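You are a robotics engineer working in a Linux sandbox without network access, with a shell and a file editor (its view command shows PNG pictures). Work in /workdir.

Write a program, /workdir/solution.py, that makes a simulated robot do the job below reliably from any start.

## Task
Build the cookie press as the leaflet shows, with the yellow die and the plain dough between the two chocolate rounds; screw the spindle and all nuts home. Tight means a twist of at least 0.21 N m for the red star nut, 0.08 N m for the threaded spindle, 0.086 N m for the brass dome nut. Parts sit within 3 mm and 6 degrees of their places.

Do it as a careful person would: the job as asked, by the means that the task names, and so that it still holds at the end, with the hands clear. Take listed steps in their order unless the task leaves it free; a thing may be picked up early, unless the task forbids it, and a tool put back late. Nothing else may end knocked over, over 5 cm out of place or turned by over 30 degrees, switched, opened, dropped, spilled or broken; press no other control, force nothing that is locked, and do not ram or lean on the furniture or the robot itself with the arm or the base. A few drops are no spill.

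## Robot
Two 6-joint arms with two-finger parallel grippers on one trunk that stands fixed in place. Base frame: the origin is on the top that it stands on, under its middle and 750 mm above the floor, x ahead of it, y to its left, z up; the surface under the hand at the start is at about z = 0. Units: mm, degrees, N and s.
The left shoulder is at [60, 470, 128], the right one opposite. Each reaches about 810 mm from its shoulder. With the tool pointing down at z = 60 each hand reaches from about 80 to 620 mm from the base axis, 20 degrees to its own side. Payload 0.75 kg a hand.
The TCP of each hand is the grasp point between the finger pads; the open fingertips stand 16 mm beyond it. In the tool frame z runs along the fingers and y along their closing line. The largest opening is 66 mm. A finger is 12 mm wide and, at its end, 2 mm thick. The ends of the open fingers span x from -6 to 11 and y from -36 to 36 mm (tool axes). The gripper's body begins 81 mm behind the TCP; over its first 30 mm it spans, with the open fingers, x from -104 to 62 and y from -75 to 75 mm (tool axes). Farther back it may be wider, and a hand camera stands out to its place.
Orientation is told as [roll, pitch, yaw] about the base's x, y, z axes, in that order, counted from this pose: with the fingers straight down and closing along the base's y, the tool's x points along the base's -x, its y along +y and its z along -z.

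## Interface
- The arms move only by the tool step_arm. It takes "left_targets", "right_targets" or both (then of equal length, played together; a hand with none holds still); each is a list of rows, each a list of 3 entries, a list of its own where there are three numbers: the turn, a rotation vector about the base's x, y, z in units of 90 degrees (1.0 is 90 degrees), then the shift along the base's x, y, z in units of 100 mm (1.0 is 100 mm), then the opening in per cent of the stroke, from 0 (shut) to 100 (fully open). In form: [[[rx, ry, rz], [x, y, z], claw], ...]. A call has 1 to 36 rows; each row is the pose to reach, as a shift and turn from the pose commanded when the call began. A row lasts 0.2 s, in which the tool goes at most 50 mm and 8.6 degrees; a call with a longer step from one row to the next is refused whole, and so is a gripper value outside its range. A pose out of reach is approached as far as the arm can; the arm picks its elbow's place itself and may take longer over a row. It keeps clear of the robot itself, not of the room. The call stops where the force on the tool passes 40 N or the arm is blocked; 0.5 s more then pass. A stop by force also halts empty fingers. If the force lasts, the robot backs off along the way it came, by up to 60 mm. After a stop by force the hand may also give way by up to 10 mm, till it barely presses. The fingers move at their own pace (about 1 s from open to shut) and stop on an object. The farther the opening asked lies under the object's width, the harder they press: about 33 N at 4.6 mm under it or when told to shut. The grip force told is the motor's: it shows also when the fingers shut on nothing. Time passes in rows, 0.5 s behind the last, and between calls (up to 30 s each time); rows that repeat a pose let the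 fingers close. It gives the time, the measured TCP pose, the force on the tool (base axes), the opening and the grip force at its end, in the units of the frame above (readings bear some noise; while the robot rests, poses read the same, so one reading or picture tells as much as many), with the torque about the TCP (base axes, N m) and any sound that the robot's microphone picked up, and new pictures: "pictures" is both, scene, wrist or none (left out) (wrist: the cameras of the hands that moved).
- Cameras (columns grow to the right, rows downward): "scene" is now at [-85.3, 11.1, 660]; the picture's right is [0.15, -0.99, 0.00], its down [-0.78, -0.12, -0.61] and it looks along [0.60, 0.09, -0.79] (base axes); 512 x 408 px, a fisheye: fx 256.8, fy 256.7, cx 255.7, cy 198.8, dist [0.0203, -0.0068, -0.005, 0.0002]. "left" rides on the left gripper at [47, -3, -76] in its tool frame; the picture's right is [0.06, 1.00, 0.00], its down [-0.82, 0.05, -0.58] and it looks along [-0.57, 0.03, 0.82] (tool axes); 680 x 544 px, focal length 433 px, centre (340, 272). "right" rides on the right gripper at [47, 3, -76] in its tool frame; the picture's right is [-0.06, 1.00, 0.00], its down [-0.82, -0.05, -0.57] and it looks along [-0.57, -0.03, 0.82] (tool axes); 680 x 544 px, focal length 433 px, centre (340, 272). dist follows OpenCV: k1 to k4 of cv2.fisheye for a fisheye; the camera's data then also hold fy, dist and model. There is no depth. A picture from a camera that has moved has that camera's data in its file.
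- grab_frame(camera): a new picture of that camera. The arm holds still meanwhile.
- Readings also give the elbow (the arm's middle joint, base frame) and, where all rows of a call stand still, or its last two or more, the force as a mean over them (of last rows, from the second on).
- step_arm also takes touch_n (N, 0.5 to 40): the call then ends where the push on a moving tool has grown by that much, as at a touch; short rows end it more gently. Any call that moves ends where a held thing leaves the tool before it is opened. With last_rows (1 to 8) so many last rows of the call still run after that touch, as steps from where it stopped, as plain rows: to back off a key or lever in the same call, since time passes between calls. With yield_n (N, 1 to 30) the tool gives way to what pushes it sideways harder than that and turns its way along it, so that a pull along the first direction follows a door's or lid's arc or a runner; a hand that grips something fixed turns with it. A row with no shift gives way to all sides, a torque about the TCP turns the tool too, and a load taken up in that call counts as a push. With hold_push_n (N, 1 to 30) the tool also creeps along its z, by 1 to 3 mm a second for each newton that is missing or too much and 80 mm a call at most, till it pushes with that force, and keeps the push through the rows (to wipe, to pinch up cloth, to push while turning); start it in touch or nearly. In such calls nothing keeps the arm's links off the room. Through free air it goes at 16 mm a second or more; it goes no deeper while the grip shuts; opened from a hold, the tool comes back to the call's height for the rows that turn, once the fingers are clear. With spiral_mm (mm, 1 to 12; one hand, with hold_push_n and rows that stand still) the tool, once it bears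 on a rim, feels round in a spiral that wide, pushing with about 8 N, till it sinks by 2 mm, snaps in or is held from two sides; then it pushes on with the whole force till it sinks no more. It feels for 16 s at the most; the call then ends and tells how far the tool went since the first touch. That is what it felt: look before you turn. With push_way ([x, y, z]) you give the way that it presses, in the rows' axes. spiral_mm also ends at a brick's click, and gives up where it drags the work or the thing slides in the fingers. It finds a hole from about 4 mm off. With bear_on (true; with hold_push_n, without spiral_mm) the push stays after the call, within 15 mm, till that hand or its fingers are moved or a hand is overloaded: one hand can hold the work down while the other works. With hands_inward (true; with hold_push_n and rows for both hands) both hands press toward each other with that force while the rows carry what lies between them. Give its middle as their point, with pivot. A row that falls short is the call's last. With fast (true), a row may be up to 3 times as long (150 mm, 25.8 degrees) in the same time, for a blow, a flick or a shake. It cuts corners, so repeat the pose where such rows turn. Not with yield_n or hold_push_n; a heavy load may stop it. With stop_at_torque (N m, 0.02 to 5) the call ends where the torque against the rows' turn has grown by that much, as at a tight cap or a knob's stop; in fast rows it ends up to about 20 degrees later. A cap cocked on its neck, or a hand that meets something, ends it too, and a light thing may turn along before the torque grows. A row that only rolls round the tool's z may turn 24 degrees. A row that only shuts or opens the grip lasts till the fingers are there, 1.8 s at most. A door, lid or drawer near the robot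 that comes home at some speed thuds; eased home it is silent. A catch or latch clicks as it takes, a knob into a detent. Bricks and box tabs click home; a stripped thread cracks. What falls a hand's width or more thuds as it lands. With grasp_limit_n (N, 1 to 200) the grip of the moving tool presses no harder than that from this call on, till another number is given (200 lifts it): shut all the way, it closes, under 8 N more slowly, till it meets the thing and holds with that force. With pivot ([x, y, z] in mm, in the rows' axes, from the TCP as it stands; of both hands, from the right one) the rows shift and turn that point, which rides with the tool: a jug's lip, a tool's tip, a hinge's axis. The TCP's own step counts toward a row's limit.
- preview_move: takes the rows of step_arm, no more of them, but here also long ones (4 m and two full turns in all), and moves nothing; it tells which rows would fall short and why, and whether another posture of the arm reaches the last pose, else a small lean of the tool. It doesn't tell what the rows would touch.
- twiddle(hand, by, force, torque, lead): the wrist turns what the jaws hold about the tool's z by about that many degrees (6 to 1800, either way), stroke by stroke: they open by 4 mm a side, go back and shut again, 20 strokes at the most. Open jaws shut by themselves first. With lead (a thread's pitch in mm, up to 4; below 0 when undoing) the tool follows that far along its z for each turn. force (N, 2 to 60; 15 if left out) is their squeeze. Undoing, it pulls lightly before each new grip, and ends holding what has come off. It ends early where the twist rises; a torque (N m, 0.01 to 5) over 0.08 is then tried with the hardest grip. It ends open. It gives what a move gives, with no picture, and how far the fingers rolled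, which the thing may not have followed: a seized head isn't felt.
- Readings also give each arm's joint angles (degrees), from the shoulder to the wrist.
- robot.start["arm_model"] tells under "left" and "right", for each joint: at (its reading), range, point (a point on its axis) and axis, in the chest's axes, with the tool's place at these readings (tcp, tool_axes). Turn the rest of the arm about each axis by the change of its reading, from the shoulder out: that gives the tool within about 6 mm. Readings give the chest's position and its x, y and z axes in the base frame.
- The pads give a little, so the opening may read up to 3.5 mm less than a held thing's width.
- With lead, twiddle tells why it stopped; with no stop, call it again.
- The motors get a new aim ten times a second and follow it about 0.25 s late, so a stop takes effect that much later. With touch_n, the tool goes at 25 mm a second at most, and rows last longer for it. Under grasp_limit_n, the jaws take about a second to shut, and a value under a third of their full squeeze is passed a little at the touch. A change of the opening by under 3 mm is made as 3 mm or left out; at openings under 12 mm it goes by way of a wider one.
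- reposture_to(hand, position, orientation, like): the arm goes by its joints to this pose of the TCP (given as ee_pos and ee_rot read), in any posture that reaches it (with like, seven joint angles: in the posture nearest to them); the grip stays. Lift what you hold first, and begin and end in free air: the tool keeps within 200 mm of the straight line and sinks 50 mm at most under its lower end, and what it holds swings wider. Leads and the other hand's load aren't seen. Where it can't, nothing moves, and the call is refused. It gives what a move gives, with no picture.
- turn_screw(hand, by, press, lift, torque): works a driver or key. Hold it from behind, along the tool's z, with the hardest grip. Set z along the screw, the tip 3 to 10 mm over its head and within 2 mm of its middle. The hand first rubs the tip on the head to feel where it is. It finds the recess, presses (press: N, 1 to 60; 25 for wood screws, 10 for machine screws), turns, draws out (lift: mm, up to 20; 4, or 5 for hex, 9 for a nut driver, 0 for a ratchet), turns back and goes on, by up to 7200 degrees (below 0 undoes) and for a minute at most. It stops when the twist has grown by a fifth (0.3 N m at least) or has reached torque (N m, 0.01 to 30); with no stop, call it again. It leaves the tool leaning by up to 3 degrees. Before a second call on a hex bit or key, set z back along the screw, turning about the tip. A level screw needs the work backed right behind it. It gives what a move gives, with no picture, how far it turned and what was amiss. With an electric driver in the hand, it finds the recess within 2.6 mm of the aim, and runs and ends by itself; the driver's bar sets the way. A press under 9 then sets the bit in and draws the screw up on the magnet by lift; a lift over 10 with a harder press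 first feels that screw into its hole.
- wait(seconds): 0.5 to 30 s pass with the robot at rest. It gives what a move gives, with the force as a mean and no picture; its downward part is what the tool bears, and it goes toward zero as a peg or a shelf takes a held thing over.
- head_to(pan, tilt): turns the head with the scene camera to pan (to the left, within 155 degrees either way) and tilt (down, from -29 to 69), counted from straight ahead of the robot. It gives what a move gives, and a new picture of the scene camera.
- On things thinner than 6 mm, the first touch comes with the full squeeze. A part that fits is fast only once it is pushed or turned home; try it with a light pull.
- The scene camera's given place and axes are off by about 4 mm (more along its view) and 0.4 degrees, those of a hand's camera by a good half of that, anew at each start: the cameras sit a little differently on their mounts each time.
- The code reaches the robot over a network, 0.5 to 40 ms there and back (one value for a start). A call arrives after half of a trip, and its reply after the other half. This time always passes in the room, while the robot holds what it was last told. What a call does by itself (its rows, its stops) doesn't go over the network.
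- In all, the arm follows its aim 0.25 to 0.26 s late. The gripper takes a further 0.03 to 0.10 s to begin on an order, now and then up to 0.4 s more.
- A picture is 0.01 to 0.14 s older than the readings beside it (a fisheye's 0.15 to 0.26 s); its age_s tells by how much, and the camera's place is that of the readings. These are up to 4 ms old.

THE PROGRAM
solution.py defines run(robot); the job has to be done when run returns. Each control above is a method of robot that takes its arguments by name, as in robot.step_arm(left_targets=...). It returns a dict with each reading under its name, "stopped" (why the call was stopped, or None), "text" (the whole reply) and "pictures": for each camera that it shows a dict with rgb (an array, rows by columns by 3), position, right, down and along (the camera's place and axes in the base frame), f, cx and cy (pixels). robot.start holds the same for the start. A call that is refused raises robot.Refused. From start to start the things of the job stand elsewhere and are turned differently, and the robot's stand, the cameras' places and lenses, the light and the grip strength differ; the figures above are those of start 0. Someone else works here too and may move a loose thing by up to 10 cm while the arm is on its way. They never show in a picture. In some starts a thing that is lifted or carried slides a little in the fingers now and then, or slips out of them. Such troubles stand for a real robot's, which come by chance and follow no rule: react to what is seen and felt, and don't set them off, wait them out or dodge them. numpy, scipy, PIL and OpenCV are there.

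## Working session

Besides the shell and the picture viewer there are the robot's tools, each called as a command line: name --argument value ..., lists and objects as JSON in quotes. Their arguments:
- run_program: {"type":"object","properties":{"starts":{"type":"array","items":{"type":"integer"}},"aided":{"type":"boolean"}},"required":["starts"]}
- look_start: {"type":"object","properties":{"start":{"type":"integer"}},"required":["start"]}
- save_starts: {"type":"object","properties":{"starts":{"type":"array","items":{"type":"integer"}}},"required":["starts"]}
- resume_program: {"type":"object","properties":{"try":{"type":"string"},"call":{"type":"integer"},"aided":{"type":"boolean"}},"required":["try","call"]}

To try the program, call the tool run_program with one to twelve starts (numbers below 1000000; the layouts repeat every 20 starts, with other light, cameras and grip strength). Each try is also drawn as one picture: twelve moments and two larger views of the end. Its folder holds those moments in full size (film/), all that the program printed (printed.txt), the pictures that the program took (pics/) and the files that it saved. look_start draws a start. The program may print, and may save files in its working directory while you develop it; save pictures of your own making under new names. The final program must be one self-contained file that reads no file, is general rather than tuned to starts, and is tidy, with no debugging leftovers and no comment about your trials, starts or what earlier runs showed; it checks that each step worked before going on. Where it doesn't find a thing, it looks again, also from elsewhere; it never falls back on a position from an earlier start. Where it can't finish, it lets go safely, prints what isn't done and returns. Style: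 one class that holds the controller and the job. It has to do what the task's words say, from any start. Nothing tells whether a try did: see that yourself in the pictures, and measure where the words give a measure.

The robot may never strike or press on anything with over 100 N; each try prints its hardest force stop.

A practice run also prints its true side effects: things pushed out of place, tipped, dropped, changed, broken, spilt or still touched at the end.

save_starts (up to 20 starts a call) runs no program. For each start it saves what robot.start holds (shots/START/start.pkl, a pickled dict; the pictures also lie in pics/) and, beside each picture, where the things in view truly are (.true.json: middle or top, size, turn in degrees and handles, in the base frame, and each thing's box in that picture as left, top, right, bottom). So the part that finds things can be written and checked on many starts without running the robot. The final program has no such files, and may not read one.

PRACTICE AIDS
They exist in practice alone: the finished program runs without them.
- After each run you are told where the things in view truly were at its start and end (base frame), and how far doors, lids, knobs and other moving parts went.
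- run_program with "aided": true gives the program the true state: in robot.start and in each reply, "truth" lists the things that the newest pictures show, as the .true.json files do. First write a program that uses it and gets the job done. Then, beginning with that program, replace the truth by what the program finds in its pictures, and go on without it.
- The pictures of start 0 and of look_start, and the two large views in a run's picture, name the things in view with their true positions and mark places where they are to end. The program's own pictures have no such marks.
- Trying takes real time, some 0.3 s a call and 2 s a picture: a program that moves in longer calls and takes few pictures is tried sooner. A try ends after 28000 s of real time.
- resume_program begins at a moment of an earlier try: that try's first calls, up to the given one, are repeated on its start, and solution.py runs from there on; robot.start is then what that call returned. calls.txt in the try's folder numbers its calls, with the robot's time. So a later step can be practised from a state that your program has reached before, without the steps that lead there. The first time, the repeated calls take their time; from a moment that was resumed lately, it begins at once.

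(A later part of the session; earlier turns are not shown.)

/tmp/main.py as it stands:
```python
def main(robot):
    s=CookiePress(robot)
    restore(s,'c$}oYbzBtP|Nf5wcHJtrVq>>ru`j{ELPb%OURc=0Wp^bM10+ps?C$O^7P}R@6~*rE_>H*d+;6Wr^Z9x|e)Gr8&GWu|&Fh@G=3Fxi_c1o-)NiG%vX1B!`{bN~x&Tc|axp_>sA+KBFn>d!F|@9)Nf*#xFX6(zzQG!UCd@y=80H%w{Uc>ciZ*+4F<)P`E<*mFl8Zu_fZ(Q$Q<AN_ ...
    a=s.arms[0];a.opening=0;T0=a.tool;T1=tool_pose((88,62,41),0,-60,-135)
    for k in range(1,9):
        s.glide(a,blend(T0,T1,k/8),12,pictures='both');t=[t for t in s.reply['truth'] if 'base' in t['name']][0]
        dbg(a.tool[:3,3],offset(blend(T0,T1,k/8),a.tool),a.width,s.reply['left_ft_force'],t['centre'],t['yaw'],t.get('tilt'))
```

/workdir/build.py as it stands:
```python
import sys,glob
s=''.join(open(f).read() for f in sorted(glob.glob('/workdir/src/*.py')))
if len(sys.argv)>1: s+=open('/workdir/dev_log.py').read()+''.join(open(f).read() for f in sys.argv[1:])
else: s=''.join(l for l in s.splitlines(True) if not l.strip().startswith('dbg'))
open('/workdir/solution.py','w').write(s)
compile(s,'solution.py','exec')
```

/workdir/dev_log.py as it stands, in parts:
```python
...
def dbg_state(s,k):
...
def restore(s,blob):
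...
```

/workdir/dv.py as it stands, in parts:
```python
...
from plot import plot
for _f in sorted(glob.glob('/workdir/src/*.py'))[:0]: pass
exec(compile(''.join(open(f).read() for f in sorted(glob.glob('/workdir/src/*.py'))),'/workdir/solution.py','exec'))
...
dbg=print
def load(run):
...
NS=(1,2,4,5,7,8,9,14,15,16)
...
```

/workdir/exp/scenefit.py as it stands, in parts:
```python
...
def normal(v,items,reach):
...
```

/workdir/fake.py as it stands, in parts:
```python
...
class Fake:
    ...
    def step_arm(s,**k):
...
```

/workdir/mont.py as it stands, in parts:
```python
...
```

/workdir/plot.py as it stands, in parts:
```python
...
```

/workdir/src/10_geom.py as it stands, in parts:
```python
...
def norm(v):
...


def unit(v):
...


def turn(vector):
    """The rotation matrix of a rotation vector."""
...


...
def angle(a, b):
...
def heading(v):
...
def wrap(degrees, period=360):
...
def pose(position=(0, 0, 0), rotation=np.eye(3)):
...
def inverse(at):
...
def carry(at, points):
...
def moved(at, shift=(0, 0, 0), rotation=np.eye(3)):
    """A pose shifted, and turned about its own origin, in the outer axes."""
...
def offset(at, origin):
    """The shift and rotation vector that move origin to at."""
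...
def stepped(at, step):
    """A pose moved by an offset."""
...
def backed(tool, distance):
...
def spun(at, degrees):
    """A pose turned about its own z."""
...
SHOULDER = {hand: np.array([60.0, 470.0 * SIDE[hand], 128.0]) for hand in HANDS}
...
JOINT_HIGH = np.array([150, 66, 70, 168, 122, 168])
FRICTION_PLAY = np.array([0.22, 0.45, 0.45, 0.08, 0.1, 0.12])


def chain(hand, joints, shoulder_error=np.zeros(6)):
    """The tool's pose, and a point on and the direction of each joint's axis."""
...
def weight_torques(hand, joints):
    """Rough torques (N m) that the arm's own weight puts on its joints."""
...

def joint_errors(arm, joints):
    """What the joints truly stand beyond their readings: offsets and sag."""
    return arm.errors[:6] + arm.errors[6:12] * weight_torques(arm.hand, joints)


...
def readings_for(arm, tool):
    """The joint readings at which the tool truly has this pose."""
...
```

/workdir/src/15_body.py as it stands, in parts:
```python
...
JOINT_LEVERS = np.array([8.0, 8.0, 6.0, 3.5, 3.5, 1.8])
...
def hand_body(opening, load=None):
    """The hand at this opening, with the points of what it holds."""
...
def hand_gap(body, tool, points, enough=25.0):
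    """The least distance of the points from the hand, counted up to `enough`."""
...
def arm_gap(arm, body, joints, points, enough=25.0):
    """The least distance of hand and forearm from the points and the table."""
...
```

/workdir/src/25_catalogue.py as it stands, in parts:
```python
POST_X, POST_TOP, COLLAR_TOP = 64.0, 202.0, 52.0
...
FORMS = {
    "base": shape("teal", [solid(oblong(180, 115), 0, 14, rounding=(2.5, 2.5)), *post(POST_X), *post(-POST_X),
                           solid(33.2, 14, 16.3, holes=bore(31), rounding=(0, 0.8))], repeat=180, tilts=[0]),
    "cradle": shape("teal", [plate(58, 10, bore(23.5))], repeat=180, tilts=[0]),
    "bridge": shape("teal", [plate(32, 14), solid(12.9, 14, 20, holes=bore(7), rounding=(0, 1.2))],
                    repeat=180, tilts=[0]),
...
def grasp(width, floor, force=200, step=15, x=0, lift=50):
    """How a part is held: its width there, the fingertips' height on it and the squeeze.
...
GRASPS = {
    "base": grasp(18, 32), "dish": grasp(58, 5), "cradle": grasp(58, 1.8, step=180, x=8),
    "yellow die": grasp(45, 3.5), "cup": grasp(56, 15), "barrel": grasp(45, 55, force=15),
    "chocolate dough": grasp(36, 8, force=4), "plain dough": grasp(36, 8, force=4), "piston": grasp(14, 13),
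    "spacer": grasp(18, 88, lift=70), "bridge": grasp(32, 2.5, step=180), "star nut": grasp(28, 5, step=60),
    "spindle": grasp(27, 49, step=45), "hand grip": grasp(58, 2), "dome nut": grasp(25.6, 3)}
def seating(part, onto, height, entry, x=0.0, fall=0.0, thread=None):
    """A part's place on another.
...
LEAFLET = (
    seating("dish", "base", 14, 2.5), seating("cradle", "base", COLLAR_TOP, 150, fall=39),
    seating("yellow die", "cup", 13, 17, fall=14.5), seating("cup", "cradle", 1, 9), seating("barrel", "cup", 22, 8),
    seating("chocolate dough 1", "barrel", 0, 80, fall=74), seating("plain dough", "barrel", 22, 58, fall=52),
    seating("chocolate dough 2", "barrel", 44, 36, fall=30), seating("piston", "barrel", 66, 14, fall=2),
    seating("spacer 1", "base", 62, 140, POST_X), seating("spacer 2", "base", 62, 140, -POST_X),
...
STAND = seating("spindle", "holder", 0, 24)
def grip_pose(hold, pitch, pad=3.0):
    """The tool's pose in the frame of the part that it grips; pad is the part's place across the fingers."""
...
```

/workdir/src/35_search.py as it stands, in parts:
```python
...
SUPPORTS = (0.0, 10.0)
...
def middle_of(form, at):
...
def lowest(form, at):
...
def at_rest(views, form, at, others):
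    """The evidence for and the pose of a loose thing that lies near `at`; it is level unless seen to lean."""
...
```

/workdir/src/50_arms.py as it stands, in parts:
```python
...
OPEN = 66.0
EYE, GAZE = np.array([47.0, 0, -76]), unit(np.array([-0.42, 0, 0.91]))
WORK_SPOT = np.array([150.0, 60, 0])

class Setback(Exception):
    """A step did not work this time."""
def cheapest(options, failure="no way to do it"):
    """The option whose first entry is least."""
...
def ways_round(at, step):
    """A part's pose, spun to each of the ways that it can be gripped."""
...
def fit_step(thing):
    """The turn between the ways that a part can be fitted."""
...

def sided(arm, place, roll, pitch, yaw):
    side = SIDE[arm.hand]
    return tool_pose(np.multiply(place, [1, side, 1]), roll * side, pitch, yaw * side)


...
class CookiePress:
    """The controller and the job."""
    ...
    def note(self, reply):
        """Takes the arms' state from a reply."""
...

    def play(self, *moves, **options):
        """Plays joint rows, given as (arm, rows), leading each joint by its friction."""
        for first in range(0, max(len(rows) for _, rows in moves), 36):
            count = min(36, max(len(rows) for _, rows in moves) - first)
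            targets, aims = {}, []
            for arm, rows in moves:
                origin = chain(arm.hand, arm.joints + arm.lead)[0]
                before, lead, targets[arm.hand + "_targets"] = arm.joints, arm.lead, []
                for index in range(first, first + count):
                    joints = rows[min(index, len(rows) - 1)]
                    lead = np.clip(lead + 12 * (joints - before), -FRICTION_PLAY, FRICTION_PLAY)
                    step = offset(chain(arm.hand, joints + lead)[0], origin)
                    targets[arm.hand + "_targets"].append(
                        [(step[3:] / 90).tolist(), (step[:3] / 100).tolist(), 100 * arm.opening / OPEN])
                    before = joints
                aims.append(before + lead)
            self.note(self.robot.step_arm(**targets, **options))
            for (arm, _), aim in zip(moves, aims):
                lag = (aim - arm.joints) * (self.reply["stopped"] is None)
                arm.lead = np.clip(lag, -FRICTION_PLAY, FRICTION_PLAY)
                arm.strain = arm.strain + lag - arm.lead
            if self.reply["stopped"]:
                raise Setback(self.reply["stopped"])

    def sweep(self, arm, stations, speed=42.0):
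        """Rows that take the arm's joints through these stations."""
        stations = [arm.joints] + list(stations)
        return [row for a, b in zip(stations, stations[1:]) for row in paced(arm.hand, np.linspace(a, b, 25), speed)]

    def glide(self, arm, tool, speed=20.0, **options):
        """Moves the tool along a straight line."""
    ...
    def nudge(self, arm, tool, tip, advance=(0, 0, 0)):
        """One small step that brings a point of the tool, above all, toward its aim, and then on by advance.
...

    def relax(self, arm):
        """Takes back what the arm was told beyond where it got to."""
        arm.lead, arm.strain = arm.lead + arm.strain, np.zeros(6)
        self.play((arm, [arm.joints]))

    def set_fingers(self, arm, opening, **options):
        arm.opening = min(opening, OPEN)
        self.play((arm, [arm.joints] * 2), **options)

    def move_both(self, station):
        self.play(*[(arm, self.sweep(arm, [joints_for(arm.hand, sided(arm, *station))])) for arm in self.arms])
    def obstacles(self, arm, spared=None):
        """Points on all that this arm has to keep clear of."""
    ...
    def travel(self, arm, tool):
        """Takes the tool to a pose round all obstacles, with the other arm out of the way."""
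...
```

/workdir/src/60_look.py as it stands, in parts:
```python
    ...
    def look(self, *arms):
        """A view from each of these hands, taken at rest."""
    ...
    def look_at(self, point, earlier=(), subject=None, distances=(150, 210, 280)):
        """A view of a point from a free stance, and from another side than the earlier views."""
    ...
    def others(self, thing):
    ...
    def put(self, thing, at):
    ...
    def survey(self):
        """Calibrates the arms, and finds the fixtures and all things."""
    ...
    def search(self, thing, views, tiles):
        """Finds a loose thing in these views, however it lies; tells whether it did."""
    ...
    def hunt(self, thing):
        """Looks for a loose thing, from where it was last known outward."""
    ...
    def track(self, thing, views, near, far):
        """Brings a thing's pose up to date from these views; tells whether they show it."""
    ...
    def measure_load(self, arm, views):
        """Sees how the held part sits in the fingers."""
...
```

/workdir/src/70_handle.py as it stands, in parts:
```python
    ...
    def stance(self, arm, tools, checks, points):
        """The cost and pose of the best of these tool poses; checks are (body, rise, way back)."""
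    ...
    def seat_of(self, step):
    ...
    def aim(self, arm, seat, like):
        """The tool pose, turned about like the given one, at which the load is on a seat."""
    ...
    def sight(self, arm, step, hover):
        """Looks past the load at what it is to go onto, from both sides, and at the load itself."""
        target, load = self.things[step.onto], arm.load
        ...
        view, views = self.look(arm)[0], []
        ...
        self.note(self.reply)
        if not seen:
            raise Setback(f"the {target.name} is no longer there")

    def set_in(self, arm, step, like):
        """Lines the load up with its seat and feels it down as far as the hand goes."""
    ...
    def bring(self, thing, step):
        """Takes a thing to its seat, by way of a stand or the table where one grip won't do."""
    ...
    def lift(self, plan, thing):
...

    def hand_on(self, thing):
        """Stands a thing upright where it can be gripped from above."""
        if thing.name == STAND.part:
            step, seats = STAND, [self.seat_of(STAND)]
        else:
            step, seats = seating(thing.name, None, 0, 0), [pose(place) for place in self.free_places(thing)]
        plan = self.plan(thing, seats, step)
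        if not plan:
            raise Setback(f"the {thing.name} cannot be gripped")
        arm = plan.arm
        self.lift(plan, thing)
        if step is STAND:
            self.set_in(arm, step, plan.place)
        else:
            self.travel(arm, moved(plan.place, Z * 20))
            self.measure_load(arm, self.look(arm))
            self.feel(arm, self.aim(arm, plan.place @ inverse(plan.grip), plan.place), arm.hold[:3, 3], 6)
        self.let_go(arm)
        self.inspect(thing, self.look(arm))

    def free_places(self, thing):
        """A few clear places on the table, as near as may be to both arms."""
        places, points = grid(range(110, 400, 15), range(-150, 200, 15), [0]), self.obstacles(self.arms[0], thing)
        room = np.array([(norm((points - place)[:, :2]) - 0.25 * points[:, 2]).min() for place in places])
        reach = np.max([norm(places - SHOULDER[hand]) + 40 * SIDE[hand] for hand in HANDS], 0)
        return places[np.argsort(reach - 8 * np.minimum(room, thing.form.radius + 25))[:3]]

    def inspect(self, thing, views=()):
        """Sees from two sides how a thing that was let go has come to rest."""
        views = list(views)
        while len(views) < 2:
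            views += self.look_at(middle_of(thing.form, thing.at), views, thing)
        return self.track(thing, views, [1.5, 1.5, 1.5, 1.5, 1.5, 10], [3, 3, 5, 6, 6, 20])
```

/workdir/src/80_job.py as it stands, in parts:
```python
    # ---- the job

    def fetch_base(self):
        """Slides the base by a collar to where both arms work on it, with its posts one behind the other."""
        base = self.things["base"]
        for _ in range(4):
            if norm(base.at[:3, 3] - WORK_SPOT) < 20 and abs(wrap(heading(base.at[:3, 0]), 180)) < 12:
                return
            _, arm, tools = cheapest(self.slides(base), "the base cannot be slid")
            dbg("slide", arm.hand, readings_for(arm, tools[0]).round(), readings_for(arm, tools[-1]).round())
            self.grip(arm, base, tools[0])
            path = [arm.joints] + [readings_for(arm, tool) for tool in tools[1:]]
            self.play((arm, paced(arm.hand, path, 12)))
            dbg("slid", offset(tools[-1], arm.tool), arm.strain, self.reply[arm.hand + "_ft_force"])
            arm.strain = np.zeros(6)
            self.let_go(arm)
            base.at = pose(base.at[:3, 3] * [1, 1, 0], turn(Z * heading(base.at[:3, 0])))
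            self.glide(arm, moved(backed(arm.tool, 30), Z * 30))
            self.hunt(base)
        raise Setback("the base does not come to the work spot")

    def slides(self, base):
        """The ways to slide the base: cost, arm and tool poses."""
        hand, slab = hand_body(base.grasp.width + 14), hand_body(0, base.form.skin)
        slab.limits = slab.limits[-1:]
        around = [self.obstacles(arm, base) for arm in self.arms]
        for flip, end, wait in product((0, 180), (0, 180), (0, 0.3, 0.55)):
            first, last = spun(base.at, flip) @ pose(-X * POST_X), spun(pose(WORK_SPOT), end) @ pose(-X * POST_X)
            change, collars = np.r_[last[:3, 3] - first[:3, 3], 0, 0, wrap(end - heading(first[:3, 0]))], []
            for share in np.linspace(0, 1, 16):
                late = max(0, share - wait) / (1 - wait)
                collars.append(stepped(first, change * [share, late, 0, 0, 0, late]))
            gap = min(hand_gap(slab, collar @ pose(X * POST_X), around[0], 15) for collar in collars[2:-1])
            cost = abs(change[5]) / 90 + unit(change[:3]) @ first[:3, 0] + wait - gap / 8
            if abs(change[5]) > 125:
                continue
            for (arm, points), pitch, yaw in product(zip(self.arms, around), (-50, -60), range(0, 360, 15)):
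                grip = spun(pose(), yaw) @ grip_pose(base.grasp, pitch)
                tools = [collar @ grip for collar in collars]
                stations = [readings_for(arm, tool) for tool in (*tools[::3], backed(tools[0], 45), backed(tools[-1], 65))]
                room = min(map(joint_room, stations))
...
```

View /workdir/v/a.png

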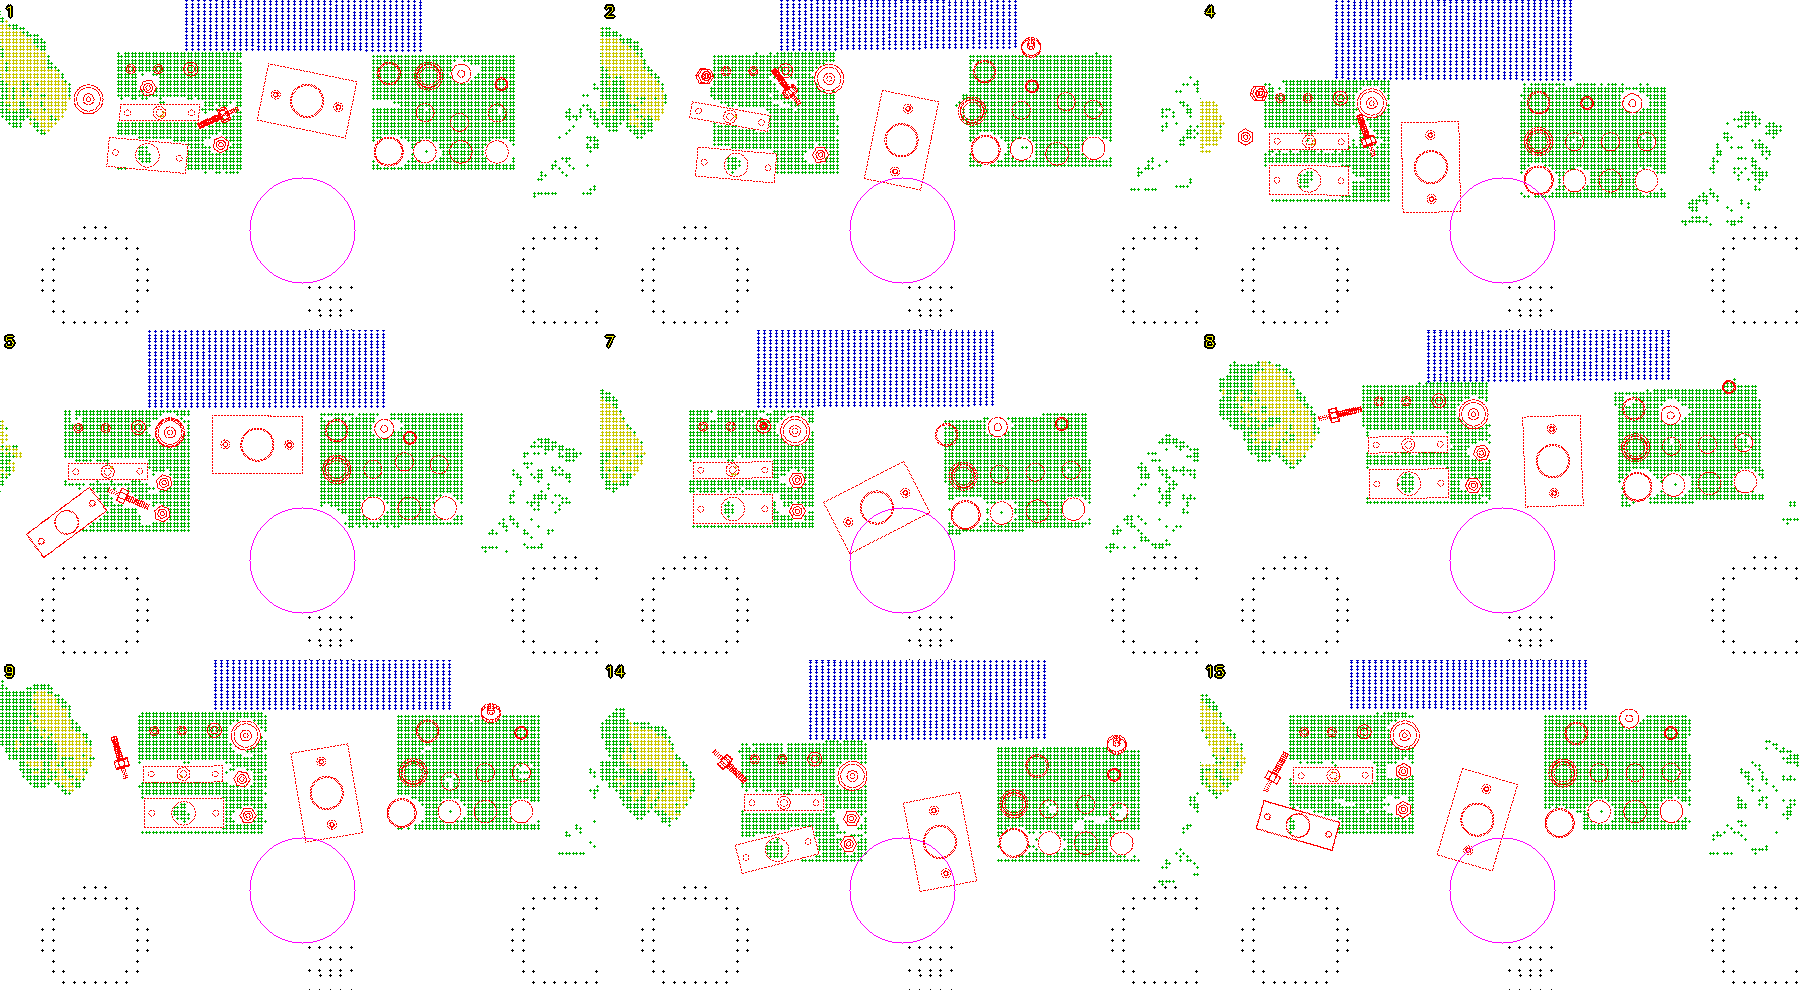

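```bash
cd /workdir && grep -l twiddle runs/*/calls.txt; grep -h twiddle runs/*/calls.txt | head; awk '/STATE 2/,/STATE 4/' runs/009_start7/log.txt | grep -v "settle\|option" | cut -c1-130; ls runs/009_start7 runs/009_start7/film
```

```text
[197 353s] STATE 2 call 197
[197 353s] travel left 18 1 [-20. -29.  20.  -2.  98. -19.]
[198 360s] travel right 18 1 [52.  1. 29.  0. 60.  7.]
[200 363s] fit yellow die 0.78 [ 0.45 -0.67 -0.28  0.   -0.   -0.  ] [ 258.13 -215.15    9.93]
[202 365s]   feel [  1.07   0.83 -12.69   0.39  -0.43  -0.46] 0.0 [0.7, 0.2, 2.9]
[203 366s]   feel [ 1.05  0.87 -4.14  0.39 -0.43 -0.46] 0.0 [0.8, 1.2, 1.8]
[204 367s]   feel [ 0.81  0.13  1.39  0.11 -0.29 -0.06] 0.0 [1.0, 0.7, 2.0]
[208 370s] gripped yellow die 43.2 32.9
[209 372s] travel right 18 1 [ 56.  29. -13.   0.  75.  -4.]
[211 375s] fit yellow die 0.72 [ 0.63 -0.12 -0.38 -0.04  0.01 -0.  ] [329.21 -67.47  55.76]
[211 375s] travel right 18 1 [ 61.  31. -21.  -0.  80.   1.]
[213 378s] fit yellow die 0.69 [ 0.05  0.15 -0.38 -0.02  0.07  0.  ] [298.58 -30.    74.66]
[213 378s] travel right 18 1 [ 51.  32. -23.  -0.  81.  -9.]
[215 381s] fit yellow die 0.71 [-0.05  0.07 -0.48  0.32 -0.12 -0.  ] [373.91 -73.65  73.47]
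[215 381s] fit cup 0.91 [ 0.44 -0.54 -0.45  0.04 -0.    0.  ] [328.41 -67.21  10.06]
[215 381s] travel right 18 1 [ 56.  30. -13.  -0.  73.  -4.]
[219 385s]   feel [ 0.09 -0.08 -2.11 -0.09  0.26  0.31] 0.0 [6.5, 7.2, -0.8]
[220 386s]   feel [ 0.62  0.   -2.11 -0.14  0.17  0.21] 1.6 [5.5, 8.6, -1.5]
[221 387s]   feel [-0.   -1.   -1.5  -0.44  0.46 -0.19] 2.6 [2.7, 2.4, 0.6]
[221 387s] set in yellow die 0 left 16.0 depth 1.0
[224 389s] fit yellow die 0.72 [ 0.23  0.26  0.05  0.23 -0.1   0.  ] [328.38 -65.54  51.93]
[224 389s] travel right 18 1 [ 61.  31. -21.  -0.  81.   2.]
[226 392s] fit yellow die 0.71 [-0.36  0.22 -0.12  0.14 -0.11  0.  ] [296.34 -29.9   84.12]
[226 392s] travel right 18 1 [ 53.  30. -14.  -0.  75.  -7.]
[228 395s] fit yellow die 0.69 [ 0.61 -0.31 -0.01  0.49 -0.25  0.  ] [345.51 -77.19  49.41]
[228 395s] fit cup 0.87 [ 0.08  0.32 -0.11  0.04 -0.05 -0.  ] [328.48 -66.89   9.95]
[228 395s] travel right 18 1 [ 56.  31. -14.  -0.  75.  -4.]
[240 405s]   feel [-0.16 -0.38 -0.76  0.    0.25 -0.  ] 0.0 [1.5, 2.5, 1.8]
[241 406s]   feel [-0.18 -0.18  0.94  0.    0.26 -0.1 ] 0.0 [0.4, 2.0, 1.8]
[241 406s] set in yellow die 1 left 13.6 depth 3.4
[245 410s] travel right 18 1 [ 45.  27. -19.  10.  84. -99.]
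[247 415s] fit yellow die 0.82 [ 0.36 -0.32 -1.38 -0.28 -0.86 -0.05] [328.83 -67.23  21.57]
[247 415s] seated yellow die [ 0.36 -0.32 -1.38 -0.41 -0.84 15.09]
[247 415s] STATE 3 call 247
[247 415s] travel right 18 1 [ 56.  28. -14.   0.  75.  -4.]
[249 421s] fit cup 0.85 [-0.12 -0.13  0.21  0.02 -0.02 -0.  ] [328.37 -67.02  10.16]
[251 423s]   feel [ 5.    0.16 -2.28  0.87 -0.5   0.02] 0.0 [-2.0, -0.7, 1.4]
[252 424s]   feel [ 2.09 -0.41  0.6   0.18 -0.1  -0.08] 0.0 [0.5, 0.7, 1.4]
[260 431s] gripped cup 54.7 33.1
[261 432s] travel right 10 2 [ 79.  41. -40.  -0.  90.  37.]
[263 439s] fit cup 0.8 [ 0.19 -0.11 -0.5   0.39 -0.1   0.02] [164.15  60.63  86.85]
[263 439s] travel right 18 4 [ 79.  43. -48.   0.  95.  38.]
[265 445s] fit cup 0.81 [ 0.19  0.29 -0.27  0.02 -0.03 -0.  ] [152.75  77.57 106.64]
[265 445s] travel right 18 2 [ 76.  36. -36.   0.  90.  34.]
[267 450s] fit cup 0.82 [-0.1  -0.17  0.15  0.   -0.1  -0.  ] [173.92  42.13  94.44]
[267 450s] fit cradle 0.58 [ 0.12  0.44 -0.01 -0.    0.   -0.09] [161.23  60.75  51.5 ]
[267 450s] travel right 18 2 [ 78.  41. -39.   0.  88.  37.]
[279 461s]   feel [ 0.11  1.47 -0.06  0.21 -0.32  0.11] 0.0 [2.0, 13.4, -1.6]
[280 462s]   feel [ 0.77  1.58  0.73  0.2  -0.46  0.11] 0.0 [1.4, 13.8, -0.3]
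[280 462s] set in cup 0 left -0.7 depth 9.7
[284 466s] travel right 18 2 [ 72.  14.   9.  20.  42. -40.]
[286 473s] fit cup 0.9 [ 0.27 -0.22 -1.38 -0.51 -0.   -0.12] [161.5   60.53  51.12]
[286 473s] seated cup [  0.27  -0.22  -1.38  -0.94   0.55 159.67]
[286 473s] STATE 4 call 286
runs/009_start7:
calls.txt
film
film.png
fits.pkl
log.pkl
log.txt
pics
printed.txt
solution.py
state-1.pkl
state0.pkl
state1.pkl
state2.pkl
state3.pkl
state4.pkl

runs/009_start7/film:
00_0s.png
01_21s.png
02_44s.png
03_73s.png
04_127s.png
05_160s.png
06_192s.png
07_235s.png
08_286s.png
09_360s.png
10_422s.png
11_473s.png
```

```bash
cd /workdir && cp -r src /tmp/src_009 && cat > ed.py <<'E'
import glob
def sub(a,b,n=1):
    hit=[f for f in glob.glob('/workdir/src/*.py') if a in open(f).read()]
    assert len(hit)==1,(hit,a)
    s=open(hit[0]).read();assert s.count(a)==n,(s.count(a),a)
    open(hit[0],'w').write(s.replace(a,b))
def fn(name,new):
    import re
    for f in glob.glob('/workdir/src/*.py'):
        s=open(f).read();m=re.search(r'^( *)def %s\(.*\n(?:(?:\1 +.*)?\n)*'%name,s,re.M)
        if m:
            tail=m.group(0)[len(m.group(0).rstrip('\n')):]
            open(f,'w').write(s[:m.start()]+(new.strip('\n')+tail if new else '')+s[m.end():]);return
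    raise KeyError(name)
E
python - <<'E'
from ed import *
sub("FRICTION_PLAY = np.array([0.22, 0.45, 0.45, 0.08, 0.1, 0.12])\n","")
sub("def joint_errors(arm, joints):",'''def friction_play(hand, joints):
    """How far each joint's aim has to lead it before it moves."""
    return [0.24, 0.08, 0.12, 0.08, 0.08, 0.12] + 0.12 * np.abs(weight_torques(hand, joints))


def joint_errors(arm, joints):''')
fn('play','''
    def play(self, *moves, **options):
        """Plays joint rows, given as (arm, rows), leading each joint by its friction."""
        for first in range(0, max(len(rows) for _, rows in moves), 36):
            count = min(36, max(len(rows) for _, rows in moves) - first)
            targets, orders = {}, []
            for arm, rows in moves:
                origin = chain(arm.hand, arm.joints + arm.lead)[0]
                before, lead, targets[arm.hand + "_targets"] = arm.joints, arm.lead, []
                for index in range(first, first + count):
                    joints = rows[min(index, len(rows) - 1)]
                    limit = friction_play(arm.hand, joints) * (1 if count < 3 else 0.7)
                    lead = np.clip(lead + 12 * (joints - before), -limit, limit)
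                    step = offset(chain(arm.hand, joints + lead)[0], origin)
                    targets[arm.hand + "_targets"].append(
                        [(step[3:] / 90).tolist(), (step[:3] / 100).tolist(), 100 * arm.opening / OPEN])
                    before = joints
                orders.append((arm, arm.joints, before, lead))
            self.note(self.robot.step_arm(**targets, **options))
            for arm, start, goal, lead in orders:
                lag, limit = goal + lead - arm.joints, friction_play(arm.hand, goal)
                if self.reply["stopped"]:
                    arm.lead, arm.strain = np.zeros((2, 6))
                else:
                    sliding = (count == 1) & ((arm.joints - start) * np.sign(lead) > 0.2)
                    arm.lead = np.where(sliding, lead, np.clip(lag, -limit, limit))
                    arm.strain = arm.strain + lag - arm.lead
            if self.reply["stopped"]:
                raise Setback(self.reply["stopped"])
''')
fn('settle','''
    def settle(self, arm, tool, tip, within=0.6):
        """Corrects the tool until a point of it is this near to its aim sideways."""
        for tolerance in within + 0.02 * np.arange(16):
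            miss = offset(tool @ pose(tip), arm.tool @ pose(tip))
            dbg("  settle", miss)
            if norm(miss[:2]) < tolerance and abs(miss[2]) < 0.6 + tolerance and norm(miss[3:]) < 0.2 + tolerance:
                return
            self.nudge(arm, tool, tip)
''')
fn('feel','''
    def feel(self, arm, tool, tip, stride, way=-Z, press=3.0):
        """Steps along a way toward a pose until the tool trails its aim by `press`; tells how far is left."""
        def left():
            return (carry(tool, tip) - carry(arm.tool, tip)) @ way

        pressed = 0.0
        while pressed < press and left() > 0.5 and norm(np.array(self.reply[arm.hand + "_ft_force"])) < 30:
            before = left()
            step = np.clip(before, 1.5, stride)
            arm.strain *= pressed > 0
            self.nudge(arm, moved(tool, -way * before), tip, way * step)
            pressed = max(0.0, pressed + 0.97 * step - (before - left()) - 0.4)
            dbg("  feel", offset(tool @ pose(tip), arm.tool @ pose(tip)), round(pressed, 1), self.reply[arm.hand + "_ft_force"], arm.width)
        return left()
''')
fn('relax','''
    def relax(self, arm):
        """Takes back what the arm was told beyond where it got to."""
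        count = 1 + int(norm(arm.strain * JOINT_LEVERS) / 20)
        share = arm.strain / count
        for _ in range(count):
            arm.lead = arm.lead + share
            self.play((arm, [arm.joints]))
        arm.strain = np.zeros(6)
''')
sub("WORK_SPOT = np.array([150.0, 60, 0])","WORK_SPOT = np.array([165.0, 56, 0])\nPOST_REACH = 475.0\nTRAIL_LENGTH = 100.0")
sub('seating("cup", "cradle", 1, 9)','seating("cup", "cradle", 0, 10)')
sub("def sided(arm,",'''def misplacement(base):
    """How far a pose of the base is from one where both arms can work on it."""
    posts = carry(base, [X * POST_X, -X * POST_X])
    return max(norm((base[:3, 3] - WORK_SPOT) * [0.5, 1, 0]), norm((posts - SHOULDER["left"])[:, :2]).max() - POST_REACH)


def trail(base, x, way):
    """The base's pose after each 10 mm that its collar at x is dragged along a way."""
    collar = base @ pose(X * x)
    for _ in range(33):
        yield collar @ pose(-X * x)
        collar = moved(collar, 10 * way, turn(np.degrees(10 / TRAIL_LENGTH) * np.sign(x) * np.cross(collar[:3, 0], way)))


def sided(arm,''')
fn('plan','''
    def placing(self, arm, thing, grip, seats, step, points):
        """The cost and tool pose of the best way to set a thing, held like this, on one of these seats."""
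        loose = hand_body(thing.grasp.width + 8)
        loaded = hand_body(thing.grasp.width, carry(inverse(grip), thing.form.skin))
        checks = [(loose, rise, 0) for rise in np.linspace(step.fall, step.entry + 10, 3)]
        return self.stance(arm, [at @ grip for seat in seats for at in ways_round(seat, fit_step(thing))],
                           checks + [(loose, step.fall, 35), (loaded, step.entry + 20, 0)], points)

    def plan(self, thing, seats, step):
        """The best arm and tool poses for taking a thing to one of these seats, or None."""
        hold, options = thing.grasp, []
        wide, loose = hand_body(min(hold.width + 14, OPEN)), hand_body(hold.width + 8)
        for arm in self.arms:
            points = self.obstacles(arm, thing)
            for pitch in [0] if step.thread else sorted(range(-90, 91, 10), key=abs):
                cost = (pitch / 45) ** 2 + abs(pitch) / 100
                if options and cost + 0.8 > cheapest(options)[0]:
                    continue
                grip = grip_pose(hold, pitch, 0 if step.thread else 3)
                loaded = hand_body(hold.width, carry(inverse(grip), thing.form.skin))
                taking, pick = self.stance(arm, [at @ grip for at in ways_round(thing.at, hold.step)],
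                                           [(wide, 0, 0), (wide, 0, 20), (wide, 0, 45), (loose, 25, 0),
                                            (loaded, hold.lift, 0)], points)
                if pick is None:
                    continue
                setting, place = self.placing(arm, thing, grip, seats, step, points)
                if place is not None:
                    options.append((cost + taking + setting, Record(arm=arm, pick=pick, place=place, grip=grip)))
                    dbg("  option", arm.hand, pitch, round(taking, 2), round(setting, 2), readings_for(arm, pick).round(), readings_for(arm, place).round())
        return cheapest(options)[1] if options else None
''')
fn('let_go','''
    def let_go(self, arm, gap=8, back=35):
        self.relax(arm)
        thing, arm.load = arm.load, None
        self.set_fingers(arm, thing.grasp.width + gap)
        self.glide(arm, backed(arm.tool, back), 12)
''')
sub('''        if not seen:
            raise Setback(f"the {target.name} is no longer there")''','''        if not seen and target.parent is None:
            raise Setback(f"the {target.name} is no longer there")''')
fn('hand_on','''
    def hand_on(self, thing):
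        """Stands a thing upright where it can be gripped from above."""
        plan = self.plan(thing, *self.stands_for(thing))
        if not plan:
            raise Setback(f"the {thing.name} cannot be gripped")
        self.lift(plan, thing)
        self.put_down(plan.arm)
        self.locate(thing, self.look(plan.arm))

    def stands_for(self, thing):
        """The seats on which a thing can be left standing, and the way onto them."""
        if thing.name == STAND.part:
            return [self.seat_of(STAND)], STAND
        return [pose(place) for place in self.free_places(thing)], seating(thing.name, None, 0, 0)

    def put_down(self, arm):
        """Stands the load in a safe place and lets go."""
        thing, grip = arm.load, inverse(arm.hold)
        seats, step = self.stands_for(thing)
        place = self.placing(arm, thing, grip, seats, step, self.obstacles(arm))[1]
        if place is None:
            raise Setback(f"there is no place to put the {thing.name} down")
        if step is STAND:
            self.set_in(arm, step, place)
        else:
            self.travel(arm, moved(place, Z * 20))
            self.measure_load(arm, self.look(arm))
            self.feel(arm, self.aim(arm, place @ inverse(grip), place), arm.hold[:3, 3], 5)
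        self.let_go(arm)
''')
fn('inspect','''
    def inspect(self, thing, views=()):
        """Sees from two or three sides whether a thing is about where it should be."""
        views = list(views)
        for count in (2, 3):
            while len(views) < count:
                views += self.look_at(middle_of(thing.form, thing.at), views, thing)
            if self.track(thing, views, [1.5, 1.5, 1.5, 1.5, 1.5, 10], [3, 3, 5, 6, 6, 20]):
                return views
        return None

    def locate(self, thing, views=()):
        """Finds a loose thing again."""
        views = self.inspect(thing, views)
        if not views:
            self.hunt(thing)
        elif lowest(thing.form, thing.at) < max(SUPPORTS) + 2:
            self.put(thing, at_rest(views, thing.form, thing.at, self.others(thing))[1])
''')
open('src/80_job.py','w').write('''    # ---- the job

    def fetch_base(self):
        """Drags the base, stroke by stroke, to where both arms can work on it."""
        base = self.things["base"]
        for _ in range(6):
            dbg("base", base.at[:3, 3], heading(base.at[:3, 0]), misplacement(base.at))
            if misplacement(base.at) < 14:
                return
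            _, arm, tool, shift, end = cheapest(self.strokes(base), "the base cannot be dragged")
            dbg("stroke", round(_), arm.hand, readings_for(arm, tool).round(), shift, end[:3, 3], heading(end[:3, 0]))
            self.grip(arm, base, tool)
            start = arm.tool
            self.feel(arm, moved(start, shift), Z * 8, 12, unit(shift), press=70)
            end = moved(end, (offset(arm.tool, start)[:3] - shift) * [1, 1, 0])
            self.let_go(arm, 24, 70)
            self.put(base, end)
            self.hunt(base)
        raise Setback("the base does not come to the work spot")

    def strokes(self, base):
        """The ways to drag the base by a collar, along the line that the fingers close on.

        Each is a cost, an arm, the tool's first pose, its shift and the base's last pose.
        """
        hand, slab = hand_body(base.grasp.width + 20), hand_body(0, base.form.skin)
        slab.limits = slab.limits[-1:]
        around = [self.obstacles(arm, base) for arm in self.arms]
        for x, veer in product((POST_X, -POST_X), range(-72, 73, 8)):
            way = turn(Z * veer) @ unit((WORK_SPOT - base.at[:3, 3]) * [1, 1, 0])
            poses = list(trail(base.at, x, way))
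            gaps = np.array([hand_gap(slab, at, around[0], 14) for at in poses])
            scrapes = np.maximum.accumulate(np.minimum(gaps[0] + np.arange(len(poses)), 14) - gaps)
            costs = [misplacement(at) for at in poses] + scrapes + scrapes ** 2 / 4
            for (arm, points), pitch, skew in product(zip(self.arms, around), (-60, -70), (-100, -90, -80, 80, 90, 100)):
                tool = pose(carry(base.at, X * x), turn(Z * (heading(way) + skew))) @ grip_pose(base.grasp, pitch)
                risk = 0.0
                for index in range(costs.argmin() + 1):
                    tools = [backed(moved(tool, 10 * index * way), back) for back in (0, 35, 70)]
                    stations = [readings_for(arm, at) for at in tools]
                    room = min(map(joint_room, stations))
                    gap = room > 0 and min(*(3 * hand_gap(hand, inverse(poses[index]) @ at, base.form.skin) for at in tools),
                                           *(arm_gap(arm, hand, joints, points) for joints in stations))
                    if gap < 7:
                        break
                    risk = max(risk, 20 / (room + 3) + 80 / gap + abs(abs(skew) - 90) / 5)
                    if index > 1:
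                        yield costs[index] + risk, arm, tool, 10 * index * way, poses[index]

    def fit_part(self, step):
        thing = self.things[step.part]
        arm = self.bring(thing, step)
        if step.thread:
            self.screw(arm, step)
        self.let_go(arm)
        self.put(thing, spun(self.seat_of(step), heading((inverse(self.seat_of(step)) @ thing.at)[:3, 0])))
        self.inspect(thing, self.look(arm))
        dbg("seated", step.part, offset(thing.at, self.seat_of(step)))
        thing.parent = step.onto

    def screw(self, arm, step):
        dbg_state(self, step.part)
        pitch, twist = step.thread
        for _ in range(10):
            self.note(self.robot.twiddle(hand=arm.hand, by=400, force=15, torque=twist, lead=pitch))
            dbg("twiddle", offset(arm.load.at, self.seat_of(step)), arm.joints, arm.width, self.reply["stopped"], [l for l in self.reply["text"].splitlines() if not l.startswith(("left_", "right_", "chest", "head"))], list(self.reply))
            arm.opening = arm.width
            if self.reply["stopped"]:
                break
            self.look(arm)
            seat = self.seat_of(step)
            self.settle(arm, self.aim(arm, moved(seat, Z * (arm.load.at[2, 3] - seat[2, 3])), arm.tool), arm.hold[:3, 3])
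''')
E
cat > exp/slide.py <<'E'
import dv
from dv import *
R=pickle.load(open('/tmp/det.pkl','rb'))
def work(n):
    dv.dbg=lambda *a:0
    s=CookiePress(Record(start=pickle.load(open(f'shots/{n}/start.pkl','rb'))));s.fixtures=np.vstack(pickle.load(open(f'/tmp/w{n}.pkl','rb')));out=[]
    for o in R[n]:
        k=o[0];names=[x.part for x in LEAFLET if x.part.startswith(k) and x.part not in s.things] or [k];at=o[6].copy();at[2,3]-=wrap(lowest(FORMS[k],at),10)*(angle(at[:3,2],Z)<2)
        s.things[names[0]]=Record(name=names[0],form=FORMS[k],grasp=GRASPS.get(k),at=at,parent=None)
    b=s.things['base'];t=time.time();out=[f'{n} {b.at[:2,3].round()} {heading(b.at[:3,0]):.0f}']
    for k in range(6):
        if misplacement(b.at)<14: break
        o=list(s.strokes(b))
        if not o: out.append('NONE');break
        c,arm,tool,shift,end=cheapest(o);b.at=stepped(end,s.dice.normal(0,[3,3,0,0,0,6]))
        out.append(f'| {arm.hand[0]} c{c:.0f} {shift[:2].round()} ->{b.at[:2,3].round()} {wrap(heading(b.at[:3,0]),180):.0f} m{misplacement(b.at):.0f}')
    return ' '.join(out)+' %.0fs'%(time.time()-t)
from multiprocessing import Pool
print(*Pool(2).map(work,NS,1),sep='\n')
E
./py exp/slide.py
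```

```text
1 [418.  46.] 79 | l c129 [-38.  13.] ->[405.  58.] -77 m120 | l c96 [-167. -143.] ->[287.   3.] 21 m81 | l c23 [-251.   69.] ->[138.  53.] -42 m14 12s
2 [340.  57.] 168 | r c13 [-168.  -25.] ->[173.  50.] 7 m7 8s
4 [286. 198.] 1 | l c58 [ -66. -146.] ->[195. 101.] 54 m48 | l c6 [-19. -57.] ->[170.  57.] 41 m3 10s
5 [391. 145.] 90 | l c136 [ -7. -19.] ->[388. 126.] 88 m132 NONE 5s
7 [265. 106.] 117 | l c29 [-117. -109.] ->[181.  70.] 16 m16 | r c6 [-16. -25.] ->[164.  58.] 27 m2 7s
8 [358. -46.] 2 | l c10 [-186.  135.] ->[162.  52.] -30 m4 7s
9 [354.   7.] 10 | l c8 [-185.   77.] ->[167.  52.] -16 m4 8s
14 [256. -20.] 11 | l c33 [-220.   97.] ->[135.  35.] -54 m25 | l c16 [37. 34.] ->[148.  61.] -81 m10 8s
15 [301. 105.] 164 | r c8 [-130.  -94.] ->[168.  56.] 28 m2 8s
16 [354. 103.] 177 | r c8 [-185.  -75.] ->[166.  52.] 21 m4 8s
```

```bash
cd /workdir && cat > /tmp/s2.py <<'E'
exec(open('/workdir/exp/slide.py').read().split("    b=s.things['base']")[0]+"    return s\n")
for n in (1,5):
    s=work(n);base=s.things['base'];print('layout',n)
    hand, slab = hand_body(base.grasp.width + 20), hand_body(0, base.form.skin);slab.limits = slab.limits[-1:]
    around = [s.obstacles(arm, base) for arm in s.arms]
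    for x, veer in product((POST_X, -POST_X), range(-40, 41, 16)):
        way = turn(Z * veer) @ unit((WORK_SPOT - base.at[:3, 3]) * [1, 1, 0]);poses = list(trail(base.at, x, way))
        gaps = np.array([hand_gap(slab, at, around[0], 14) for at in poses]);o=[]
        for (arm, points), pitch, skew in product(zip(s.arms, around), (-60, -70), (-100, -80, 80, 100)):
            tool = pose(carry(base.at, X * x), turn(Z * (heading(way) + skew))) @ grip_pose(base.grasp, pitch)
            for index in range(30):
                tools = [backed(moved(tool, 10 * index * way), back) for back in (0, 35, 70)]
                st = [readings_for(arm, at) for at in tools];room = min(map(joint_room, st))
                g1=min(3 * hand_gap(hand, inverse(poses[index]) @ at, base.form.skin) for at in tools);g2=min(arm_gap(arm, hand, j, points) for j in st)
                if room<0 or min(g1,g2)<7: break
            if index or room>0: o.append(f'{arm.hand[0]}{pitch}/{skew}:{index}({room:.0f},{g1:.0f},{g2:.0f})')
        print(carry(base.at,X*x)[:2].round(),round(heading(way)),gaps[:24:3].round().astype(int),*o)
E
./py /tmp/s2.py
```

```text
layout 1
[431. 109.] 138 [ 14  14  -7 -21 -19 -27 -27 -27] l-60/-100:11(32,30,6) l-60/100:3(26,30,7) l-70/-100:0(14,-2,13) l-70/100:0(17,30,-4) r-60/-100:11(10,30,6) r-70/-100:0(14,-2,13)
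[431. 109.] 154 [ 14  14   1 -10 -10 -19 -12 -10] l-60/80:0(19,30,5) l-60/100:5(36,30,6) l-70/80:0(14,30,-14) l-70/100:0(26,30,-24) r-60/-80:0(5,-57,25) r-70/-80:0(11,-52,13)
[431. 109.] 170 [ 14  14  13   0  -6 -10 -10  -4] l-60/80:5(35,30,2) l-60/100:1(37,30,3) l-70/80:0(24,30,-15) l-70/100:0(31,30,3) r-60/-100:0(0,-46,25) r-60/-80:0(15,-39,25) r-70/-100:0(8,-33,13) r-70/-80:0(13,-33,1)
[431. 109.] -174 [14 14 14 14 14 14 14 14] l-60/80:2(37,30,2) l-60/100:0(24,30,-4) l-70/80:0(31,30,-13) l-70/100:0(20,30,-12) r-60/-100:0(16,-47,25) r-60/-80:0(4,-33,20) r-70/-100:0(15,-40,6) r-70/-80:0(3,-32,-8)
[431. 109.] -158 [14 14  9  5 14 14 14 14] l-60/80:0(27,30,-3) l-60/100:0(13,30,-2) l-70/80:0(23,30,-9) l-70/100:0(4,30,-8) r-60/-100:0(8,-32,21) r-70/-100:0(6,-33,-10)
[431. 109.] -142 [ 14  14  -3 -10 -10 -10   1  10] l-60/80:0(16,30,-4) l-70/80:0(9,30,-13)
[405. -17.] 138 [14 14  5  9 14 14 14  5] l-60/100:0(13,-33,25) l-70/100:0(10,-34,1) r-60/-100:19(23,30,7) r-60/-80:0(4,30,7) r-70/-100:0(10,30,-7)
[405. -17.] 154 [14 14 14 14 14 14 14 14] l-60/80:0(10,-33,19) l-60/100:0(22,-56,25) l-70/80:0(6,-34,-7) l-70/100:0(19,-55,13) r-60/-80:0(14,30,-4) r-70/-80:0(17,30,-4)
[405. -17.] 170 [14 14 14 14 14 14 14 14] l-60/80:0(20,-45,25) l-60/100:0(27,-41,25) l-70/80:0(17,-33,13) l-70/100:0(26,-34,13) r-60/-100:0(11,30,1) r-60/-80:0(28,30,-11) r-70/-100:0(13,30,1) r-70/-80:0(29,30,-11)
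[405. -17.] -174 [14 14  7  5 -1  4 10 13] l-60/80:0(28,-45,25) l-60/100:0(11,-34,25) l-70/80:0(25,-40,13) l-70/100:0(19,-34,13) r-60/-100:0(25,30,-11) r-60/-80:0(26,30,-11) r-70/-100:0(29,30,-10) r-70/-80:0(23,30,-11)
[405. -17.] -158 [ 14  12  -4 -10 -24 -20 -17 -15] l-60/80:0(15,-34,25) l-60/100:1(-1,30,25) l-70/80:0(24,-34,13) r-60/-100:0(28,30,-10) r-60/-80:0(17,30,-13) r-70/-100:0(25,30,-11) r-70/-80:0(14,30,-20)
[405. -17.] -142 [ 14   7 -10 -10 -26 -26 -26 -26] l-60/80:0(2,3,25) l-60/100:9(12,30,7) l-70/80:0(1,-2,13) l-70/100:9(22,30,7) r-60/-100:0(20,30,-11) r-70/-100:0(16,30,-21)
layout 5
[391. 209.] 162 [ 14   8   6  -7 -10 -10 -10 -10] l-60/-100:0(17,-31,25) l-60/80:0(34,30,2) l-60/100:0(33,30,6) l-70/-100:0(11,-30,13) l-70/80:0(28,30,-10) l-70/100:0(24,30,-28) r-60/-80:0(2,-47,25) r-70/-80:0(4,-36,4)
[391. 209.] 178 [14  9  7 12  7  6  9 14] l-60/-100:0(2,-38,25) l-60/80:1(32,30,5) l-60/100:0(29,30,5) l-70/80:0(26,30,-21) l-70/100:0(17,30,-4) r-60/-100:0(4,-38,25) r-70/-100:0(3,-33,13)
[391. 209.] -166 [14  7  3 10 14 14 14 14] l-60/80:0(30,30,5) l-60/100:10(-0,30,21) l-70/80:0(19,30,-9) l-70/100:0(8,30,-1)
[391. 209.] -150 [14  7  1  2 13 14 14 14] l-60/80:17(-1,30,25) l-60/100:3(-1,30,21) l-70/80:0(10,30,3)
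[391. 209.] -134 [ 14   7 -10 -10 -10  -4   5 -10] l-60/80:6(-1,30,25)
[391. 209.] -118 [ 14   5 -10 -18 -30 -34 -30 -40] l-60/100:26(33,30,2) l-70/100:26(30,30,2)
[390.  81.] 162 [14  6  1  9 14 14 14 14] l-60/80:0(27,-34,4) l-60/100:0(36,-45,25) l-70/80:0(23,-33,-12) l-70/100:0(31,-35,13) r-60/-80:0(12,30,-11) r-70/-80:0(20,30,-11)
[390.  81.] 178 [14  7  5  7  6 14 14 14] l-60/80:0(34,-40,22) l-60/100:0(27,-45,25) l-70/80:0(31,-34,13) l-70/100:0(21,-36,13) r-60/-100:0(8,30,-11) r-60/-80:0(21,30,-11) r-70/-100:0(17,30,-13) r-70/-80:0(19,30,-20)
[390.  81.] -166 [ 14   7  -1 -10 -10 -10 -10 -10] l-60/80:0(30,-62,25) l-60/100:0(15,-34,25) l-70/80:0(24,-55,13) l-70/100:0(7,-33,13) r-60/-100:0(22,30,-13) r-60/-80:0(12,30,-12) r-70/-100:0(20,30,-21) r-70/-80:0(9,30,-19)
[390.  81.] -150 [ 14   9 -10 -21 -20 -14 -12 -12] l-60/80:0(18,-32,25) l-70/80:0(11,-33,13) r-60/-100:0(14,30,-11) r-70/-100:0(12,30,-16)
[390.  81.] -134 [ 14   6 -10 -32 -40 -40 -40 -40] l-60/100:6(18,30,2) l-70/100:6(13,30,2)
[390.  81.] -118 [ 14   3 -11 -37 -40 -40 -40 -40] l-60/80:5(13,30,6) l-60/100:5(29,30,0) l-70/80:5(8,30,5) l-70/100:5(26,30,-1)
```

```bash
cd /workdir && python - <<'E'
from ed import *
sub('"base": grasp(18, 32)','"base": grasp(18, 37)')
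sub('(-60, -70), (-100, -90, -80, 80, 90, 100)','(-54, -62, -70), (-102, -90, -78, 78, 90, 102)')
sub("np.minimum(gaps[0] + np.arange(len(poses)), 14) - gaps)","np.minimum(gaps[0] + np.arange(len(poses)), 10) - gaps)")
sub("hand_gap(slab, at, around[0], 14)","hand_gap(slab, at, around[0], 10)")
E
./py exp/slide.py
```

```text
1 [418.  46.] 79 | l c32 [-311.  -76.] ->[184.  40.] 9 m18 | l c5 [-34.  50.] ->[170.  60.] 43 m4 11s
2 [340.  57.] 168 | r c13 [-168.  -25.] ->[173.  50.] 7 m7 13s
4 [286. 198.] 1 | l c42 [ -74. -164.] ->[185.  85.] 57 m30 | r c7 [-34. -21.] ->[166.  61.] 68 m5 17s
5 [391. 145.] 90 | l c111 [-232.  -92.] ->[222. 127.] 11 m76 | r c12 [ -43. -101.] ->[163.  64.] 48 m8 15s
7 [265. 106.] 117 | l c19 [-125. -115.] ->[172.  66.] 19 m11 6s
8 [358. -46.] 2 | l c8 [-186.  135.] ->[162.  52.] -30 m4 14s
9 [354.   7.] 10 | l c8 [-185.   77.] ->[167.  52.] -16 m4 15s
14 [256. -20.] 11 | l c14 [-196.  121.] ->[156.  57.] -58 m10 9s
15 [301. 105.] 164 | r c8 [-130.  -94.] ->[168.  56.] 28 m2 13s
16 [354. 103.] 177 | r c8 [-185.  -75.] ->[166.  52.] 21 m4 15s
```

```bash
cd /workdir && cat > mk.py <<'E'
# python mk.py LAST [run_dir:STATE[:LAST][:snippet.py] ...]  dev build: fresh starts run steps -1..LAST; resumed ones pick the saved state that matches the arms
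import sys,os,zlib,base64,re
s='def steps(s,a,b):\n    for k in range(a,b+1):\n        dbg_state(s,k)\n        s.fetch_base() if k<0 else s.fit_part(LEAFLET[k])\n    dbg_state(s,b+1)\n'
if 'def persist' in open('src/80_job.py').read(): s=s.replace('s.fetch_base() if k<0 else s.fit_part(LEAFLET[k])','s.persist(s.fetch_base,FOOTING) if k<0 else s.persist(s.fit_part,LEAFLET[k])')
s+='def main(robot):\n    s=CookiePress(robot)\n'
for a in sys.argv[2:]:
    d,k,*rest=a.split(':');d='runs/'+d
    line=re.findall(r'\[(\d+) (\d+)s\] STATE %s call'%k,open(d+'/log.txt').read())[-1];print(d,k,'call',line[0],'(add the resumed calls)' ,'t',line[1])
    s+='    if abs(robot.start["time_s"]-%s)<2.5:\n'%line[1]
    s+='        restore(s,%r)\n'%base64.b85encode(zlib.compress(open(f'{d}/state{k}.pkl','rb').read())).decode()
    if len(rest)>1: s+=''.join('        '+l for l in open(rest[1]))
    else: s+=f'        steps(s,{k},{rest[0] if rest else 16})\n'
    s+='        return\n'
s+=f'    assert robot.start["time_s"]<1,robot.start["time_s"]\n    s.survey()\n    steps(s,-1,{sys.argv[1]})\n'
open('/tmp/main.py','w').write(s);os.system('python build.py /tmp/main.py')
E
python mk.py 3 009_start7:4:16; tail -3 runs/009_start7/calls.txt | cut -c1-200
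```

```text
runs/009_start7 4 call 286 (add the resumed calls) t 473
284 466.5 s step_arm
285 471.5 s step_arm
286 472.7 s step_arm
```

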